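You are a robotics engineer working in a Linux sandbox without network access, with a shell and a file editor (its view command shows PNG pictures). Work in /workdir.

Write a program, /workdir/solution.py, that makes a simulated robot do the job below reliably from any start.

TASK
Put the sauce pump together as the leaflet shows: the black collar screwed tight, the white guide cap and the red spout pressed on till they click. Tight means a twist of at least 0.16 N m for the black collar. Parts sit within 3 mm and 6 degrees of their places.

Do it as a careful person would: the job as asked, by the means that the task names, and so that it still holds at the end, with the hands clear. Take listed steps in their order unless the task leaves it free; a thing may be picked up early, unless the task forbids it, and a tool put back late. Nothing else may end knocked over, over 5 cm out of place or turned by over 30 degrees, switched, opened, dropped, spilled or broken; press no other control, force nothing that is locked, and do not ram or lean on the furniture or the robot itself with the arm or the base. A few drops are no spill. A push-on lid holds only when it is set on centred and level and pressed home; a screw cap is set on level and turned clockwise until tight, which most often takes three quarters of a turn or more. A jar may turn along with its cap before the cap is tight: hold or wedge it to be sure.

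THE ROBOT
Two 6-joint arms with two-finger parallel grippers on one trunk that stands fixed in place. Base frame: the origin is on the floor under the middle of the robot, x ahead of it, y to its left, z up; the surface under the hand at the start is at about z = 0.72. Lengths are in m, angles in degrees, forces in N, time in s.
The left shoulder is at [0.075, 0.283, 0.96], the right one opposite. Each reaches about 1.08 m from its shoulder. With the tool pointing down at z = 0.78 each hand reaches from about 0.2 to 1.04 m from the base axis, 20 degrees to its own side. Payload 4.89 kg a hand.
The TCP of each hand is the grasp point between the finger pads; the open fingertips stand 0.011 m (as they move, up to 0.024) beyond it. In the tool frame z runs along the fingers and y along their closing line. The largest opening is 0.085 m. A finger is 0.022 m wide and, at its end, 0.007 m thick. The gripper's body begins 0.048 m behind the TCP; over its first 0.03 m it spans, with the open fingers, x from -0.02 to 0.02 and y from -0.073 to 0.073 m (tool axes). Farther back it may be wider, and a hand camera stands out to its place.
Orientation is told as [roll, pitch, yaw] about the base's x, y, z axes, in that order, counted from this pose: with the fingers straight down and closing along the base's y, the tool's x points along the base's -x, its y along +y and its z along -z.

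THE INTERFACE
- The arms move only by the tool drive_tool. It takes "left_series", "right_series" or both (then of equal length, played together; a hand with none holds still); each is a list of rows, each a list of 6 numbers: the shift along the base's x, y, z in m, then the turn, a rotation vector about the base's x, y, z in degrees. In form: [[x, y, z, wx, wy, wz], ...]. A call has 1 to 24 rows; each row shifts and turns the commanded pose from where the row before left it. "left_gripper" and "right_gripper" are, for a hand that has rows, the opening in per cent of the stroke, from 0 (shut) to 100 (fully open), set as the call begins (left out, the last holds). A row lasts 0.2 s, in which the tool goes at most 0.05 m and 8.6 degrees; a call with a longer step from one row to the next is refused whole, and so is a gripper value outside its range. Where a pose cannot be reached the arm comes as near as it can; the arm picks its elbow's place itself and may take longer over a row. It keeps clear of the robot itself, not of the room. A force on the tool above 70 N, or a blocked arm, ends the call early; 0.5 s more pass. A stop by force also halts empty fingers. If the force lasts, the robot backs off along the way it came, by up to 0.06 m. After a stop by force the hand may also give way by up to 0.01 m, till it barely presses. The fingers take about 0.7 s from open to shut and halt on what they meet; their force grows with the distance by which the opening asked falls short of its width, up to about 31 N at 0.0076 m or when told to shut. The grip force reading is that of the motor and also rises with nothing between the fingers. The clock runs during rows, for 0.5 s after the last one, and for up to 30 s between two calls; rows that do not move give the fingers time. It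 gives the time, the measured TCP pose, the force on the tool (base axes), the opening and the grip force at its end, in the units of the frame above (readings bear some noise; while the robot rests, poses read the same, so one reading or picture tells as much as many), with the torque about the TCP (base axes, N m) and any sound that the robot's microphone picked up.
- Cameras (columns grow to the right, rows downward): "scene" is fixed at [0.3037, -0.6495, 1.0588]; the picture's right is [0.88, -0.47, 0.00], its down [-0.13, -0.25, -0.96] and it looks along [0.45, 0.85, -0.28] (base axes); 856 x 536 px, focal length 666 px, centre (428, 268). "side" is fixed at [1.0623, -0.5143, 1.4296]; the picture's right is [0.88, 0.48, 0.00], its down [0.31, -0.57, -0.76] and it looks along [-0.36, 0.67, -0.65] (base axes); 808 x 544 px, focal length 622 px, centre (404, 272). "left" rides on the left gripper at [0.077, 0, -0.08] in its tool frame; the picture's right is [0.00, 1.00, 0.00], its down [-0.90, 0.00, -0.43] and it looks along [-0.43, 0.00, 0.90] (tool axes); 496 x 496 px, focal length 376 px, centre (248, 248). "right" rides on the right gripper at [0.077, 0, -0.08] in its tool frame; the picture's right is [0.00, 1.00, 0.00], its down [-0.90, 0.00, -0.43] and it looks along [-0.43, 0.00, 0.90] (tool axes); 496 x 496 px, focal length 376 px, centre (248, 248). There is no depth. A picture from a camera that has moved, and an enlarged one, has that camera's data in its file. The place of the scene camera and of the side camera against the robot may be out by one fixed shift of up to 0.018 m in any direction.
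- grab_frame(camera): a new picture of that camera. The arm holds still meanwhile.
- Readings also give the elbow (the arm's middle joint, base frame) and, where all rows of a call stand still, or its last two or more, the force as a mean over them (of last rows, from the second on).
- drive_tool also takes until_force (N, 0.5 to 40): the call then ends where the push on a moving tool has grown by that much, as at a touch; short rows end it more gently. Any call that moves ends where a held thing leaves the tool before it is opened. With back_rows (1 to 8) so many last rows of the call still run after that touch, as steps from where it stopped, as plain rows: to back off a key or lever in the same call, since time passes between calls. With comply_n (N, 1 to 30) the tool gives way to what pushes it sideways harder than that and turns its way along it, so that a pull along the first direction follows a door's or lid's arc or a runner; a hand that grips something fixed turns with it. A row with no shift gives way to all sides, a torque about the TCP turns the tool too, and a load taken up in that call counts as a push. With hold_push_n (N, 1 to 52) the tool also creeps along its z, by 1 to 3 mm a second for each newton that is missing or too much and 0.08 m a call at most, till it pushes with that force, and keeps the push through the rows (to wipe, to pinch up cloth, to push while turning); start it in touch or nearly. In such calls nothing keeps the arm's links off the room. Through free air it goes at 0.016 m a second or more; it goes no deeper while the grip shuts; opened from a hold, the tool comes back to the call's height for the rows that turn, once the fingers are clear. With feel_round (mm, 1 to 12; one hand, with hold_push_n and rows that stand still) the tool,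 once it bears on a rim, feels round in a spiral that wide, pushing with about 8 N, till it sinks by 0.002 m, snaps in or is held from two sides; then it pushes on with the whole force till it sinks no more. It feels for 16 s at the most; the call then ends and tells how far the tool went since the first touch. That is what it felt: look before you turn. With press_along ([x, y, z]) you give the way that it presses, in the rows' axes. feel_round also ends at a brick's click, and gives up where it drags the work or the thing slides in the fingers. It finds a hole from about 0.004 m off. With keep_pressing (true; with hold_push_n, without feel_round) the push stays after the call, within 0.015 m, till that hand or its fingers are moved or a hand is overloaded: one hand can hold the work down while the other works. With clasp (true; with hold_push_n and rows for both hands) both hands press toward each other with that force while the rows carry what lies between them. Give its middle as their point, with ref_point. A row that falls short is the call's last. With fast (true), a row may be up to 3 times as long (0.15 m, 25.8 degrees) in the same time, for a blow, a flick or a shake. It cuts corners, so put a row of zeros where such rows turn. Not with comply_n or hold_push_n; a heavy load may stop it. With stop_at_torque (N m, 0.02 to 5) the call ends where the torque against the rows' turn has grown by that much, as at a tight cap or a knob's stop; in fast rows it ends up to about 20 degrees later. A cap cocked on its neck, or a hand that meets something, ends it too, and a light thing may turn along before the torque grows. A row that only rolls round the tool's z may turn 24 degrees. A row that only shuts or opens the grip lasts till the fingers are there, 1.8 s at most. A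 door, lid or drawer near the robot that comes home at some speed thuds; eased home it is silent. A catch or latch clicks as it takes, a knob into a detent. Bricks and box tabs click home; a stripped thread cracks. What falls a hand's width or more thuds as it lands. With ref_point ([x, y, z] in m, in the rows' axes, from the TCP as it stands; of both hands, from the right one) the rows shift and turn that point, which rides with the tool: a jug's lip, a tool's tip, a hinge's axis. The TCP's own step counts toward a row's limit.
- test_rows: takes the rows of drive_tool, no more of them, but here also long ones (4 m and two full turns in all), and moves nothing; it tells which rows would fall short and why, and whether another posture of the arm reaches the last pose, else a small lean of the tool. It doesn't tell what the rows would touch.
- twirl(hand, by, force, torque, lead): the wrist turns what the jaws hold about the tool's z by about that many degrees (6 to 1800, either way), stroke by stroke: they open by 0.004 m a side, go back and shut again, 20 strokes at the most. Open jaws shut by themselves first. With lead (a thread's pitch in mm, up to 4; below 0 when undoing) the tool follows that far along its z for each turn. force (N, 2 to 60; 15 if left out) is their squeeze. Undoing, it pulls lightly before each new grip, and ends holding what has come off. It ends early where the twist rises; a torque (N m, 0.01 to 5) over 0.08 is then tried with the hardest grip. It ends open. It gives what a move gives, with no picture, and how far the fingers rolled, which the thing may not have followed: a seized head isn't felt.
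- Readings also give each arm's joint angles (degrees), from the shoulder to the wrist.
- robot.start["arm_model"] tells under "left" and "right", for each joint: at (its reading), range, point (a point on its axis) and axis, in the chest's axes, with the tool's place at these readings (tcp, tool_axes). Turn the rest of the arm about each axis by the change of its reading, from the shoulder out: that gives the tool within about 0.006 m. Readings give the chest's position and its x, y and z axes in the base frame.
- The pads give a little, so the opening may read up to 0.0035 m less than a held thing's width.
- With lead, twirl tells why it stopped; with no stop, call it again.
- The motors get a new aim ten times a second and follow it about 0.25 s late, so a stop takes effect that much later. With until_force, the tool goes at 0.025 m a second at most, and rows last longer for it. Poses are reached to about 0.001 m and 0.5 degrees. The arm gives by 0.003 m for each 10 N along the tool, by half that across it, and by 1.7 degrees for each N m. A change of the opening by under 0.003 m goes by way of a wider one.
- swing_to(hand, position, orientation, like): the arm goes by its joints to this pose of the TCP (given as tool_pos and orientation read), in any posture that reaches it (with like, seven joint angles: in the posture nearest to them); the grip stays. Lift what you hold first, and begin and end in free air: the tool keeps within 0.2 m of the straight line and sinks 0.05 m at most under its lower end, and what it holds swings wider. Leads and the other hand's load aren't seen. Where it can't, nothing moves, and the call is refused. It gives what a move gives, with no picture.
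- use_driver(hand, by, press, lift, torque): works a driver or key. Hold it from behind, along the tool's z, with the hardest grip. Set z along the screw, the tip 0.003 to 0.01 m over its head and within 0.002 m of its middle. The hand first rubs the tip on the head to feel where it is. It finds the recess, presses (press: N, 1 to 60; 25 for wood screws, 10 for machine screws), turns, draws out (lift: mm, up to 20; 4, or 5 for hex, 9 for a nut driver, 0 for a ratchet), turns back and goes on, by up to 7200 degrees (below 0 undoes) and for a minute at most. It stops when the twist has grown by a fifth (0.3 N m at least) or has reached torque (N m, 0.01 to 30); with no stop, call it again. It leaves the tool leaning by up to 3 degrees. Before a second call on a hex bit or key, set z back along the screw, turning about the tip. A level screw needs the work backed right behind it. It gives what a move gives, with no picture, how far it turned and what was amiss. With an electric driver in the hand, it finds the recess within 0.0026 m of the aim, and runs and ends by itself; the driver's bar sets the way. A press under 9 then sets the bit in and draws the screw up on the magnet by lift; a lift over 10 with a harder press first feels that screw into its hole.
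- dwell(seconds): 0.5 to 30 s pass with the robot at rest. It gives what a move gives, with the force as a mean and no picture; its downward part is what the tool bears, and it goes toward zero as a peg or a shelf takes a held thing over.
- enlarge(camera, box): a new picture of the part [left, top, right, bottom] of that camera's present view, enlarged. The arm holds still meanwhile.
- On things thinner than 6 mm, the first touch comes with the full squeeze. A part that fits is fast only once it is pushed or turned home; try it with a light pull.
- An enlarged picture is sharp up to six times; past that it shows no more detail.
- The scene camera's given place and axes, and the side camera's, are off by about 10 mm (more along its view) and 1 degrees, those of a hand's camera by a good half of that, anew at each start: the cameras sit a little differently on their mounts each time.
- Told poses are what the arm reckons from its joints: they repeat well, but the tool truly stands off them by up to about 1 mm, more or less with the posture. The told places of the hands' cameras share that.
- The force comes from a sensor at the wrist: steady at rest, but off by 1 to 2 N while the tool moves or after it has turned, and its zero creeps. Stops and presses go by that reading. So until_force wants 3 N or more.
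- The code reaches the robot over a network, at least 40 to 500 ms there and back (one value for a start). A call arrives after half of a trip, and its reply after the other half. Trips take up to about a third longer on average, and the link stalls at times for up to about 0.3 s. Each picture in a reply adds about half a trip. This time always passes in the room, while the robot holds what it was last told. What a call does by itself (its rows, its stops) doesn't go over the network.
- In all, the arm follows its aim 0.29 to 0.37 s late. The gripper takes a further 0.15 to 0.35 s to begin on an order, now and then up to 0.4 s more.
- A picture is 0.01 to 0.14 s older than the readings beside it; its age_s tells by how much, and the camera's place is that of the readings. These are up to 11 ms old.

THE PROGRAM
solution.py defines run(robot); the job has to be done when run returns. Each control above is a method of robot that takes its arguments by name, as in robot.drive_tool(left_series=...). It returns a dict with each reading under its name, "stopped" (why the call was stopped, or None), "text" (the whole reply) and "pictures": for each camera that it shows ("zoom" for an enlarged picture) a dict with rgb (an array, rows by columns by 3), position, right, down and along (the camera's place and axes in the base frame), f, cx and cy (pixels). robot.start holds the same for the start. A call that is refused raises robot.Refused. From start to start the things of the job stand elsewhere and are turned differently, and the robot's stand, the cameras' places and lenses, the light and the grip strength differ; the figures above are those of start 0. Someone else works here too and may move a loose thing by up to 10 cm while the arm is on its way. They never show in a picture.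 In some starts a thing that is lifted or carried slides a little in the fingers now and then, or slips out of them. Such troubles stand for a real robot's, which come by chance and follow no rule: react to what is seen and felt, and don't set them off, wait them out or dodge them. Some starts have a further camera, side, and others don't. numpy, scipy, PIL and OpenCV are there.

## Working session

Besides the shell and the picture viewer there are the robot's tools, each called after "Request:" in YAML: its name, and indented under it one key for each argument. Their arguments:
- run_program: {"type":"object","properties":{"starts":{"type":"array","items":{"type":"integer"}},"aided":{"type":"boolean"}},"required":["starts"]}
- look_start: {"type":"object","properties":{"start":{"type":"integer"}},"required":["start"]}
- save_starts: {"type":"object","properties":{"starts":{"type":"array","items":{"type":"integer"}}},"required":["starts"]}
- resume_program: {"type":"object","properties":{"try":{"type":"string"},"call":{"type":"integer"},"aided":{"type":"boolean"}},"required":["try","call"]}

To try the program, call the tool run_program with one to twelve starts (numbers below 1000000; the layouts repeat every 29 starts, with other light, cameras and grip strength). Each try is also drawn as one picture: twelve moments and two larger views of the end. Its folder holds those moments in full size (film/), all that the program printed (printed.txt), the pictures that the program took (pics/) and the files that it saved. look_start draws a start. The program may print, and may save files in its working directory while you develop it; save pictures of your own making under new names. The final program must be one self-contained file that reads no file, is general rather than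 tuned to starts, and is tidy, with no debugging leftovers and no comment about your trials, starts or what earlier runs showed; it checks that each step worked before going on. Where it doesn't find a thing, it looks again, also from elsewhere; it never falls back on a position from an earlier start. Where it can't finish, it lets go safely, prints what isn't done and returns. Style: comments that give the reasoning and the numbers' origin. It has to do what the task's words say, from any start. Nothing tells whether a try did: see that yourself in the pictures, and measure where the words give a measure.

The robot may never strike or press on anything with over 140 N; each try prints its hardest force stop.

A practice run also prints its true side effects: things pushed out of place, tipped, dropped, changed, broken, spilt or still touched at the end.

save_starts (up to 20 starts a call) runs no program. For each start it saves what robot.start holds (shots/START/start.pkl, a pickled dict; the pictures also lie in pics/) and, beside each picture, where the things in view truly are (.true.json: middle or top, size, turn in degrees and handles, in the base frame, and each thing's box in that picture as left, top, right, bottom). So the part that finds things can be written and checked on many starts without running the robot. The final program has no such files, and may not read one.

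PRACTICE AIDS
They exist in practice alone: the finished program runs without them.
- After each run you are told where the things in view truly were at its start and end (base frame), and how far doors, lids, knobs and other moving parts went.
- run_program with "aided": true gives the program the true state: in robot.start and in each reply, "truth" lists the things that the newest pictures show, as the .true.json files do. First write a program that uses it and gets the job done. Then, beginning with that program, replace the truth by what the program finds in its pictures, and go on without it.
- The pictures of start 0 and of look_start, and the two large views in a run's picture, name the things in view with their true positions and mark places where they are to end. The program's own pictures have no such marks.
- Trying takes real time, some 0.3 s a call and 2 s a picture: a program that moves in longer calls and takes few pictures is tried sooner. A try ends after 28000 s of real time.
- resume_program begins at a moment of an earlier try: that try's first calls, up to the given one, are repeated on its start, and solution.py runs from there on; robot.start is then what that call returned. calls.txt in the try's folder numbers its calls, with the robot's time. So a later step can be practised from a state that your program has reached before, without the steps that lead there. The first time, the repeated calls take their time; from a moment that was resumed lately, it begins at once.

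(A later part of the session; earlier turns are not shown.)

```bash
cd /workdir; ls; wc -l src/*.py solution.py; ls runs | tail -30
```

```text
data
pics
runs
shots
solution.py
src
start0
tmp
   187 src/a_base.py
   118 src/b_solids.py
   259 src/c_views.py
   136 src/d_parts.py
   214 src/e_arm.py
   182 src/f_plan.py
   237 src/g_scene.py
   788 src/h_job.py
  2121 solution.py
  4242 total
024_start32
024_start34
024_start35
024_start37
024_start39
024_start41
024_start42
024_start44
024_start46
024_start48
025_start42
026_start42
027_start34
028_start41
029_start41
030_start44
031_start32
032_start58
032_start60
032_start61
032_start62
032_start65
032_start67
032_start69
032_start70
032_start72
032_start74
032_start76
032_start77
033_start69
```

```bash
cd /workdir; cat src/a_base.py src/b_solids.py src/c_views.py
```

```text
"""Puts the sauce pump together in the leaflet's order.

The two hand cameras look over the table; colours suggest where each thing is, and a model of its
edges, fitted to the pictures, tells its pose. Each part is then measured from close by, gripped,
measured again in the fingers together with the pump, lowered into its place until the wrist feels
it or it clicks, and looked at once more. Where a check fails, as when a part has slipped or
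has been moved, the hands withdraw, the table is looked over anew and the step begins again.

Lengths are in m, angles in degrees, forces in N. A pose is a 4 by 4 matrix in the base frame.
"""
import contextlib
import itertools
from typing import NamedTuple

import cv2
import numpy as np
from scipy import ndimage
from scipy.spatial.transform import Rotation

UP = np.array([0.0, 0.0, 1.0])
TOOL_DOWN = np.diag([-1.0, 1.0, -1.0])      # the tool's axes at orientation [0, 0, 0]


# ---------------------------------------------------------------- geometry

def unit(v):
    v = np.asarray(v, float)
    return v / np.maximum(np.linalg.norm(v, axis=-1, keepdims=True), 1e-12)


def turn(axis, degrees):
    return Rotation.from_rotvec(unit(axis) * np.radians(degrees)).as_matrix()


def heading(degrees):
    return np.array([np.cos(np.radians(degrees)), np.sin(np.radians(degrees)), 0.0])


def bearing(v):
    return float(np.degrees(np.arctan2(v[1], v[0])))


def angle_between(a, b):
    return float(np.degrees(np.arccos(np.clip(unit(a) @ unit(b), -1, 1))))


def wrap(degrees, period=360.0):
    return (degrees + period / 2) % period - period / 2


def align(a, b):
    """The least rotation that takes direction a to direction b."""
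    axis = np.cross(a, b)
    if np.linalg.norm(axis) < 1e-9:
        axis = np.cross(a, [1.0, 0.01, 0.0])
    return turn(axis, angle_between(a, b))


def frame(rotation=np.eye(3), origin=(0, 0, 0)):
    pose = np.eye(4)
    pose[:3, :3], pose[:3, 3] = rotation, origin
    return pose


def inverse(pose):
    return frame(pose[:3, :3].T, -pose[:3, :3].T @ pose[:3, 3])


def apply(pose, points):
    return np.asarray(points, float) @ pose[:3, :3].T + pose[:3, 3]


def shifted(pose, shift):
    return frame(pose[:3, :3], pose[:3, 3] + shift)


def nudged(pose, step):
    """The pose shifted by step[:3] and turned by step[3:] (radians), both in its own axes."""
    return pose @ frame(Rotation.from_rotvec(step[3:]).as_matrix(), step[:3])


def difference(a, b):
    """The row (shift, rotation vector in degrees) that leads from pose a to pose b."""
    spin = Rotation.from_matrix(b[:3, :3] @ a[:3, :3].T).as_rotvec(degrees=True)
    return np.r_[b[:3, 3] - a[:3, 3], spin]


def apart(a, b):
    """How far the origins of two poses lie from each other."""
    return np.linalg.norm(a[:3, 3] - b[:3, 3])


def stepped(pose, row):
    return frame(Rotation.from_rotvec(row[3:], degrees=True).as_matrix() @ pose[:3, :3], pose[:3, 3] + row[:3])


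def turned_about(point, axis, degrees):
    rotation = turn(axis, degrees)
    return frame(rotation, point - rotation @ point)


# ---------------------------------------------------------------- the arms

class Kinematics:
    """Forward and inverse kinematics of one arm, from robot.start["arm_model"]."""

    JOINTS = [0, 1, 3, 4, 5, 6]             # the third of the seven readings is a dummy

    def __init__(self, start, hand):
        model = start["arm_model"][hand]
        chest = frame(np.array(start["chest axes"]).T, start["chest position"])
        self.home = np.array(model["at"])[self.JOINTS]
        self.range = np.array(model["range"])[self.JOINTS]
        self.points = apply(chest, model["point"])[self.JOINTS]
        self.axes = unit(np.array(model["axis"]) @ chest[:3, :3].T)[self.JOINTS]
        self.tool = chest @ frame(Rotation.from_matrix(np.array(model["tool_axes"]).T).as_matrix(),
                                  model["tcp"])
        p, a = self.points, self.axes
        self.base = p[0]
        wrist = p[5] + a[5] * ((p[4] - p[5]) @ a[5])        # where the last two axes cross
        self.hand_length = np.linalg.norm(wrist - self.tool[:3, 3])
        self.wrist_length = (wrist - p[4]) @ a[4]
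        self.offset = (wrist - self.base) @ a[1]
        self.links = [self._in_plane(p[2] - p[1], a[1]), self._in_plane(p[3] - p[2], a[1])]

    @staticmethod
    def _in_plane(v, normal):
        return v - normal * (v @ normal)

    @staticmethod
    def _angle(a, b, axis):
        """Signed angles in degrees from a to b about axis (all broadcast)."""
        along = np.sum(a * axis, -1) * np.sum(b * axis, -1)
        return np.degrees(np.arctan2(np.sum(np.cross(a, b) * axis, -1), np.sum(a * b, -1) - along))

    def link_poses(self, q):
        """How each link has moved from the start, for joint sets q (n by 6): n by 6 by 4 by 4."""
        q = np.atleast_2d(q)
        moved, out = np.tile(np.eye(4), (len(q), 1, 1)), []
        for j in range(6):
            step = np.tile(np.eye(4), (len(q), 1, 1))
            step[:, :3, :3] = Rotation.from_rotvec(
                np.radians(q[:, j] - self.home[j])[:, None] * self.axes[j]).as_matrix()
            step[:, :3, 3] = self.points[j] - step[:, :3, :3] @ self.points[j]
            moved = moved @ step
            out.append(moved)
        return np.stack(out, 1)

    def forward(self, q):
        return self.link_poses(q)[:, 5] @ self.tool

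    def solve(self, poses):
        """Joints (n by 6, NaN where out of reach) for tool poses, in the start's kind of posture."""
        poses = np.asarray(poses).reshape(-1, 4, 4)
        a, z = self.axes, poses[:, :3, 2]
        wrist = poses[:, :3, 3] - self.hand_length * z
        reach = wrist - self.base
        with np.errstate(invalid="ignore"):
            azimuth = (np.arctan2(reach[:, 1], reach[:, 0])
                       - np.arcsin(self.offset / np.hypot(reach[:, 0], reach[:, 1])))
            out = np.stack([np.cos(azimuth), np.sin(azimuth), 0 * azimuth], 1)
            side = np.cross(UP, out)
            axis5 = unit(np.cross(z, side)) * np.sign(np.cross(self.tool[:3, 2], a[1]) @ a[4])
            span = wrist - self.wrist_length * axis5 - self.base
            r, h = np.sum(span * out, 1), span[:, 2]
            upper, fore = (np.linalg.norm(link) for link in self.links)
            bend = np.arccos((r * r + h * h - upper ** 2 - fore ** 2) / (2 * upper * fore))
            lean = np.arctan2(r, h) - np.arctan2(fore * np.sin(bend), upper + fore * np.cos(bend))
        change = np.zeros((len(poses), 6))
        change[:, 0] = self._angle(a[1], side, a[0])
        change[:, 1] = np.degrees(lean) - self._angle(UP, self.links[0], a[1])
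        change[:, 2] = np.degrees(bend) - self._angle(self.links[0], self.links[1], a[1])
        pitch = self._angle(UP, axis5, side) - self._angle(UP, a[4], a[1])
        change[:, 3] = (pitch - change[:, 1] - change[:, 2]) * np.sign(a[3] @ a[1])
        change[:, 4] = self._angle(side, z, axis5) - self._angle(a[1], self.tool[:3, 2], a[4])
        change[:, 5] = ((self._angle(axis5, poses[:, :3, 0], z) - self._angle(a[4], self.tool[:3, 0], self.tool[:3, 2]))
                        * np.sign(a[5] @ self.tool[:3, 2]))
        middle = self.range.mean(1)
        return middle + wrap(self.home + change - middle)

    def margin(self, q):
        """Degrees left to the nearest joint limit or singular posture; negative if there are none."""
        q = np.atleast_2d(q)
        room = np.minimum(q - self.range[:, 0], self.range[:, 1] - q).min(1)
        # The arm is singular with its elbow or its wrist straight, and meets itself if they fold too far.
        room = np.minimum(room, np.minimum(q[:, 2:5] - (8, 10, 15), (158, 273, 143) - q[:, 2:5]).min(1))
        return np.nan_to_num(room, nan=-1.0)


# ---------------------------------------------------------------- shapes

class Tube:
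    """A tube or cylinder about the z axis of its own frame."""

    def __init__(self, radius, z0, z1, bore=0.0, at=np.eye(4)):
        self.radius, self.z0, self.z1, self.bore, self.at = radius, z0, z1, bore, at
        self.middle = apply(at, [0, 0, (z0 + z1) / 2])
        self.extent = np.hypot(radius, (z1 - z0) / 2)

    def distance(self, points):
        p = apply(inverse(self.at), points)
        r = np.hypot(p[..., 0], p[..., 1])
        across = np.maximum(r - self.radius, self.bore - r) if self.bore else r - self.radius
        along = np.maximum(self.z0 - p[..., 2], p[..., 2] - self.z1)
        return np.hypot(np.maximum(across, 0), np.maximum(along, 0)) + np.minimum(np.maximum(across, along), 0)

    def hides(self, points, eye, grow):
        p = apply(inverse(self.at), points)
        ray = apply(inverse(self.at), eye) - p + 1e-12
        t = np.sort([(self.z0 - grow - p[:, 2]) / ray[:, 2], (self.z1 + grow - p[:, 2]) / ray[:, 2]], 0)
        t0, t1 = np.maximum(t[0], 0), np.minimum(t[1], 1)
        nearest = np.clip(-np.sum(p[:, :2] * ray[:, :2], 1) / np.sum(ray[:, :2] ** 2, 1), t0, t1)
        r0, r1, least = (np.linalg.norm(p[:, :2] + s[:, None] * ray[:, :2], axis=1) for s in (t0, t1, nearest))
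        return (t0 < t1) & (least < self.radius + grow) & (np.maximum(r0, r1) > (self.bore - grow) * (self.bore > 0))

    def corners(self):
        return apply(self.at, np.vstack([circle(self.radius, z, 24)[0] for z in (self.z0, self.z1)]))


class Box:
    """A box between two corners in its own frame."""

    def __init__(self, low, high, at=np.eye(4)):
        self.half = np.abs(np.subtract(high, low)) / 2
        self.at = at @ frame(origin=np.add(low, high) / 2)
        self.middle, self.extent = self.at[:3, 3], np.linalg.norm(self.half)

    def distance(self, points):
        d = np.abs(apply(inverse(self.at), points)) - self.half
        return np.linalg.norm(np.maximum(d, 0), axis=-1) + np.minimum(d.max(-1), 0)

    def hides(self, points, eye, grow):
        p = apply(inverse(self.at), points)
        ray = apply(inverse(self.at), eye) - p + 1e-12
        t = np.sort([(-self.half - grow - p) / ray, (self.half + grow - p) / ray], 0)
        return np.maximum(t[0].max(1), 0) < np.minimum(t[1].min(1), 1)

    def corners(self):
        return apply(self.at, (np.indices((2, 2, 2)).reshape(3, 8).T * 2 - 1) * self.half)


def circle(radius, z, count, centre=(0, 0)):
    """Points and tangents of a level circle."""
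    a = (np.arange(count) + 0.5) * 2 * np.pi / count
    return (np.c_[centre[0] + radius * np.cos(a), centre[1] + radius * np.sin(a), np.full(count, z)],
            np.c_[-np.sin(a), np.cos(a), np.zeros(count)])


def segment(a, b, count):
    a, b = np.asarray(a, float), np.asarray(b, float)
    return a + np.outer((np.arange(count) + 0.5) / count, b - a), np.tile(unit(b - a), (count, 1))


def rectangle(x0, x1, y0, y1, z):
    corners = [(x0, y0, z), (x1, y0, z), (x1, y1, z), (x0, y1, z)]
    return list(zip(corners, corners[1:] + corners[:1]))


class Shape:
    """A rigid thing: solids that take up room, and the edges that a camera sees of it.

    circles are (radius, z) or (radius, z, centre); lines are (a, b); rods are (a, b, radius) and
    show as two outlines."""

    def __init__(self, solids, circles=(), lines=(), rods=()):
        self.solids, self.circles, self.lines, self.rods = solids, circles, lines, rods
        corners = np.vstack([s.corners() for s in solids])
        self.corners = corners
        self.middle = (corners.min(0) + corners.max(0)) / 2
        self.extent = np.linalg.norm(corners - self.middle, axis=1).max()

    def distance(self, points):
        return np.min([s.distance(points) for s in self.solids], 0)

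    def hides(self, points, eye, grow=0.0):
        return np.any([s.hides(points, eye, grow) for s in self.solids], 0)

    def edges(self, eye, pitch):
        """Points and tangents, about pitch apart, of the edges that can be seen from eye."""
        def count(length):
            return int(np.ceil(length / pitch))

        found = [circle(c[0], c[1], max(12, count(2 * np.pi * c[0])), *c[2:]) for c in self.circles]
        found += [segment(a, b, count(np.linalg.norm(np.subtract(a, b)))) for a, b in self.lines]
        for a, b, radius in self.rods:
            axis = unit(np.subtract(b, a))
            out = eye - a - axis * ((eye - a) @ axis)
            sine = radius / np.linalg.norm(out)
            for side in (-1, 1) if sine < 0.9 else ():
                shift = radius * (sine * unit(out) + side * np.sqrt(1 - sine ** 2) * np.cross(axis, unit(out)))
                found.append(segment(a + shift, b + shift, count(np.linalg.norm(np.subtract(a, b)))))
        points, tangents = (np.vstack(part) for part in zip(*found))
        seen = ~self.hides(points, eye, -0.0003)
        return points[seen], tangents[seen]


class Ball(Shape):
    def __init__(self, radius):
        super().__init__([Tube(0.94 * radius, 0.06 * radius, 1.94 * radius)])
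        self.radius = radius

    def edges(self, eye, pitch):
        points, tangents = circle(self.radius, 0, max(16, int(2 * np.pi * self.radius / pitch)))
        facing = align(UP, eye - self.middle).T
        return points @ facing + self.middle, tangents @ facing


# ---------------------------------------------------------------- pictures

# The hand cameras as the robot's description gives them. The columns of MOUNT are right, down and along.
MOUNT = frame(np.array([[0, 1, 0], [-0.9026, 0, -0.4305], [-0.4305, 0, 0.9026]]).T, [0.077, 0, -0.08])
PICTURE, FOCAL = 496, 376.0
FAINT = 0.04        # an edge on which the brightness changes by this share a pixel counts half: wood grain is fainter


def look_up(image, uv):
    """The image's values at pixel places uv (any shape by 2); zero outside of it."""
    flat = (uv.reshape(-1, 2) - 0.5).astype(np.float32)
    padded = np.resize(flat, (-(-len(flat) // 1024) or 1, 1024, 2))
    values = cv2.remap(image, padded, None, cv2.INTER_LINEAR)
    return values.reshape(-1, *image.shape[2:])[:len(flat)].reshape(uv.shape[:-1] + image.shape[2:])


class Camera:
    """A hand camera with its tool at some pose, and what on the hand stands in its way."""

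    def __init__(self, tool, mount, blockers, f=FOCAL, centre=(PICTURE / 2, PICTURE / 2), size=(PICTURE, PICTURE)):
        self.tool, self.pose = tool, tool @ mount
        self.eye = self.pose[:3, 3]
        self.f, self.centre, self.size = f, np.array(centre), np.array(size)
        self.blockers = [(shape, tool @ at) for shape, at in blockers]

    def project(self, points):
        p = apply(inverse(self.pose), points)
        return self.centre + self.f * p[..., :2] / np.maximum(p[..., 2:], 1e-3)

    def scale(self, point):
        """Pixels to the metre at this point."""
        return self.f / max((point - self.eye) @ self.pose[:3, 2], 0.02)

    def sees(self, points, others=(), border=3):
        """Which points lie in the picture and behind none of the others, (shape, pose) each."""
        uv = self.project(points)
        seen = np.all((uv > border) & (uv < self.size - border), -1)
        ways = unit(points - self.eye)
        for grow, things in ((0.002, self.blockers), (-0.0003, others)):
            for shape, pose in things:
                middle = apply(pose, shape.middle) - self.eye
                near = seen & (middle @ middle - (ways @ middle) ** 2 < (shape.extent + 0.002) ** 2)
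                if near.any():
                    back = inverse(pose)
                    seen[near] = ~shape.hides(apply(back, points[near]), apply(back, self.eye), grow)
        return seen

    def outline(self, shape, pose, pixels, others=()):
        """A shape's visible edge points, some pixels apart: in its frame, and their picture normals."""
        pitch = pixels / self.scale(apply(pose, shape.middle))
        points, tangents = shape.edges(apply(inverse(pose), self.eye), pitch)
        way = self.project(apply(pose, points + 1e-4 * tangents)) - self.project(apply(pose, points))
        seen = self.sees(apply(pose, points), others)
        return points[seen], unit(way[seen])[:, ::-1] * [1, -1]


def told_pose(picture):
    axes = Rotation.from_matrix(np.array([picture[k] for k in ("right", "down", "along")]).T).as_matrix()
    return frame(axes, picture["position"])


class View(Camera):
    """One picture of a hand camera, which is told to sit at one place on the tool and truly sits at another."""

    def __init__(self, picture, mount, blockers=(), told_mount=MOUNT):
        self.rgb = picture["rgb"]
        super().__init__(told_pose(picture) @ inverse(told_mount), mount, blockers,
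                         picture["f"], (picture["cx"], picture["cy"]), self.rgb.shape[1::-1])
        # The added 25 keeps the noise of dark pixels from looking like contrast.
        self.smooth = cv2.GaussianBlur(self.rgb.astype(np.float32) + 25, (0, 0), 0.9)
        self._grain = {}

    def grain(self, blur):
        """How clearly, and which way, an edge runs at each pixel: cosine and sine of twice its angle."""
        blur = round(blur * 2) / 2
        if blur not in self._grain:
            dx, dy = (cv2.Sobel(np.log(self.smooth), -1, *d, scale=1 / 8) for d in ((1, 0), (0, 1)))
            xx, yy, xy = (dx * dx).sum(2), (dy * dy).sum(2), (dx * dy).sum(2)
            field = np.dstack([xx - yy, 2 * xy]) / (xx + yy + FAINT ** 2)[..., None]
            self._grain[blur] = cv2.GaussianBlur(field, (0, 0), blur) if blur else field
        return self._grain[blur]

    def edge_match(self, uv, normals, blur=0.0):
        """From -1 to 1: how well the picture's edges at uv agree with these normals."""
        double = np.c_[normals[:, 0] ** 2 - normals[:, 1] ** 2, 2 * normals[:, 0] * normals[:, 1]]
        return np.sum(look_up(self.grain(blur), uv) * double, -1)

    def find_edges(self, uv, normals, reach):
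        """For each point, the offset along its normal to the likeliest edge nearby, and its clearness."""
        steps = np.arange(-int(reach) - 3, int(reach) + 4)
        along = uv[:, None, None] + steps[None, :, None, None] * normals[:, None, None]
        along = along + np.array([-1.5, 0, 1.5])[:, None] * (normals[:, ::-1] * [1, -1])[:, None, None]
        colours = look_up(self.smooth, np.clip(along, 0.5, self.size - 0.5)).mean(2)
        slope = np.linalg.norm(colours[:, 2:] - colours[:, :-2], axis=2)
        before, here, after = slope[:, :-2], slope[:, 1:-1], slope[:, 2:]
        # Contrast is taken in log brightness, which makes edges alike in light and in shade.
        contrast = np.linalg.norm(np.log(colours[:, 3:-1] / colours[:, 1:-3]), axis=2) / 2
        clear = contrast ** 2 / (contrast ** 2 + FAINT ** 2) * ((here >= before) & (here > after))
        offset = steps[2:-2] + 0.5 * (before - after) / np.minimum(before - 2 * here + after, -1e-9)
        best = np.argmax(clear * contrast ** 0.3 * np.exp(-np.clip(offset / reach, -9, 9) ** 2), 1)
        rows = np.arange(len(uv))
        return np.clip(offset[rows, best], -reach - 2, reach + 2), clear[rows, best]


def fit_pose(shape, pose, views, freedom, reach, others=(), expected=None):
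    """Moves a shape until its edges lie on those of the pictures.

    freedom holds the standard deviations of the three shifts (m) and three turns (degrees) about
    the expected pose, in the shape's axes; reach is how far (m) edges are first sought.
    Returns the pose and the share of the shape's visible edges that the pictures bear out."""
    expected = pose if expected is None else expected
    stiffness = 1 / np.maximum(np.r_[freedom[:3], np.radians(freedom[3:])], 1e-7)
    share = 0.0
    for shrink in (1, 1, 0.7, 0.5, 0.35, 0.25, 0.15, 0.1):
        slopes, offsets, weights, widths = [], [], [], []
        for view in views:
            points, normals = view.outline(shape, pose, 4, others)
            if len(points) < 4:
                continue
            uv = view.project(apply(pose, points))
            pixels = max(reach * shrink * view.scale(apply(pose, shape.middle)), 1.8)
            offset, clear = view.find_edges(uv, normals, pixels)
            moved = [view.project(apply(nudged(pose, step), points)) for step in np.eye(6) * 1e-5]
            slopes.append(np.sum((np.array(moved) - uv) * normals, 2).T / 1e-5)
            offsets.append(offset)
            weights.append(clear)
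            widths.append(np.full(len(uv), pixels / 2.5))
        if not slopes:
            return pose, 0.0
        slope, offset, clear, width = (np.concatenate(x) for x in (slopes, offsets, weights, widths))
        gap = inverse(pose) @ expected
        pull = np.r_[gap[:3, 3], Rotation.from_matrix(gap[:3, :3]).as_rotvec()]
        step = np.zeros(6)
        for _ in range(4):
            # Neighbouring edge points err alike, so each counts as a measurement of only 3 pixels.
            weight = clear / (1 + ((offset - slope @ step) / width) ** 2) ** 2 / np.maximum(width, 3) ** 2
            step = np.linalg.solve(slope.T @ (slope * weight[:, None]) + np.diag(stiffness ** 2),
                                   slope.T @ (offset * weight) + stiffness ** 2 * pull)
        pose = nudged(pose, step)
        share = float(np.mean(clear * (np.abs(offset - slope @ step) < np.maximum(width * 1.5, 1.2))))
    return pose, share


def lattice(step, x, y, z=0.0):
    """Shifts on a grid of this step, out to x, y and z either way."""
    ticks = [np.arange(-int(half / step + 1e-6), int(half / step + 1e-6) + 1) * step for half in (x, y, z)]
    return np.stack(np.meshgrid(*ticks, indexing="ij"), -1).reshape(-1, 3)


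def match_shifts(shape, pose, shifts, views, step, others=()):
    """How well the shape's edges match the pictures at each shift of a grid with this step."""
    total, count = np.zeros(len(shifts)), 1e-9
    for view in views:
        scale = view.scale(apply(pose, shape.middle))
        points, normals = view.outline(shape, pose, max(4, scale * shape.extent / 12), others)
        if len(points):
            blur = 0.35 * step * scale
            uv = view.project(apply(pose, points)[None] + shifts[:, None])
            total += view.edge_match(uv, normals, blur).sum(1) * np.hypot(1, blur / 2)
            count += len(points)
    return total / count


def best_apart(scores, places, spacing, count):
    """Indices of the best scores whose places lie apart from each other."""
    scores, chosen = np.array(scores, float), []
    while len(chosen) < count and np.isfinite(scores).any():
        chosen.append(int(np.argmax(scores)))
        scores[np.linalg.norm(places - places[chosen[-1]], axis=1) < spacing] = -np.inf
    return chosen


def match_mirror(ball, pose, shifts, view, others):
    """How well a picture correlates with a mirror ball at each shift. The ball's rim mirrors what it
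    rests on and hardly shows; its top mirrors the grey ceiling and the lamps."""
    centre = apply(pose, ball.middle)
    way, disc = unit(view.eye - centre), lattice(0.2, 1.5, 1.5)
    disc = disc[np.linalg.norm(disc, axis=1) < 1.5] @ align(UP, way).T
    disc = disc[view.sees(centre + ball.radius * (disc + way), others)]
    if len(disc) < 80:      # under half of it is in view
        return np.full(len(shifts), np.nan)
    bulge = np.sqrt(np.maximum(1 - np.sum(disc ** 2, 1), 0))
    rise = np.where(bulge > 0, 2 * bulge * (disc[:, 2] + bulge * way[2]) - way[2], -1)      # of the mirrored ray
    uv = view.project(centre + ball.radius * disc + shifts[:, None])
    logs = np.log(look_up(view.smooth, np.clip(uv, 1, view.size - 1)))
    whiteness = logs.min(2)
    greyness = np.maximum(whiteness - logs.max(2), -0.3)        # a gaudy neighbour is to count no more than wood
    total = 0
    for weight, seen, expected in ((0.6, greyness, np.clip(2 * rise + 0.2, 0, 1)),
                                   (0.4, whiteness, np.maximum(rise, 0) ** 2)):
        seen = seen - seen.mean(1, keepdims=True)
        total += weight * (seen @ unit(expected - expected.mean())) / np.sqrt(np.sum(seen ** 2 + 0.05 ** 2, 1))
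    return total


def fit_ball(ball, pose, views, span, others):
    """The pose of the ball as it rests within this span (m), and how well it matches."""
    for step in (span / 7, span / 28):
        shifts = lattice(step, 7 * step, 7 * step)
        shifts[:, 2] = level_under(pose[:3, 3] + shifts, others, 0.003) - pose[2, 3]
        matches = [match_mirror(ball, pose, shifts, view, others) for view in views]
        matches = [match for match in matches if np.isfinite(match[0])]
        if not matches:
            return pose, 0.0
        scores = np.mean(matches, 0)
        best = np.argmax(scores + 0.7 * match_shifts(ball, pose, shifts, views, step, others))
        pose = shifted(pose, shifts[best])
    return pose, float(scores[best])


def level_under(points, things, grow=0.0):
    """The height of the table at these places, or of a board or the pot's foot plate if that is there."""
    points = np.c_[points[:, :2], np.full(len(points), TABLE + PLATE / 2)]
    plates = [shape.distance(apply(inverse(pose), points)) for shape, pose in things if shape in PLATES]
    return TABLE + PLATE * (np.min(plates + [np.ones(len(points))], 0) < grow)


def fit_widely(shape, pose, views, freedom, span, others, count=3):
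    """fit_pose from this pose and the likeliest few others, out to this span (m) and as far as the turns are free."""
    if isinstance(shape, Ball) and pose[2, 3] < TABLE + 1.5 * PLATE:       # in the fingers, its rim shows well
        return [fit_ball(shape, pose, views, span, others)]
    step = span / 5
    shifts = lattice(step, span, span, min(freedom[2], span) * 2 / 3)
    angle = min(np.degrees(2.5 * step / shape.extent), 12)
    turns = [np.eye(4)] + [turned_about(shape.middle, axis, sign * angle)
                           for axis, free in zip(np.eye(3), freedom[3:]) if free > angle / 3 for sign in (-1, 1)]
    starts = pose @ np.array(turns)
    scores = np.concatenate([match_shifts(shape, start, shifts, views, step, others) for start in starts])
    starts = np.repeat(starts, len(shifts), 0)
    starts[:, :3, 3] += np.tile(shifts, (len(turns), 1))
    places = (starts[:, :3, :] @ np.c_[shape.middle + np.eye(3) * shape.extent, np.ones(3)].T).reshape(-1, 9)
    return [fit_pose(shape, start, views, freedom, max(1.3 * step, 0.0012), others, pose)
            for start in [pose, *starts[best_apart(scores, places, 4 * step, count)]]]


def pad_edges():
    """The straight edges of the wide open finger pads, in the tool frame (measured on zoomed pictures)."""
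    one = [((0.011, 0.0491, 0.005), (0.011, 0.0491, -0.025)), ((0.011, 0.0441, 0.005), (0.011, 0.0441, -0.025)),
           ((-0.011, 0.0426, 0.005), (-0.011, 0.0426, -0.025)), ((-0.005, 0.0426, 0.0113), (0.005, 0.0426, 0.0113)),
           ((0.0095, 0.0435, 0.00987), (0.0095, 0.048, 0.00987)), ((0.011, 0.0446, -0.02615), (0.011, 0.048, -0.02615))]
    return Shape([Box((0, 0, 0), (1e-3, 1e-3, 1e-3))], lines=one + [np.multiply(line, (1, -1, 1)) for line in one])


def measure_mount(views):
    """Where a hand camera truly sits on its tool, from views of its open fingers, and how sure that is."""
    for view in views:
        view.pose, view.eye = MOUNT, MOUNT[:3, 3]
    pads, fits = pad_edges(), []
    shifts = lattice(0.002, 0.022, 0.022, 0.022)        # three times the 7 mm by which such a camera is said to be off
    for k in best_apart(match_shifts(pads, np.eye(4), shifts, views, 0.002), shifts, 0.003, 12):
        near = shifts[k] + lattice(0.0005, 0.002, 0.002, 0.002)
        start = frame(origin=near[np.argmax(match_shifts(pads, np.eye(4), near, views, 0.0005))])
        fits.append(fit_pose(pads, start, views, [0.01] * 3 + [1] * 3, 0.001))
        if fits[-1][1] > 0.9:
            break
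    pose, share = max(fits, key=lambda fit: fit[1])
    return inverse(pose) @ MOUNT, share
```

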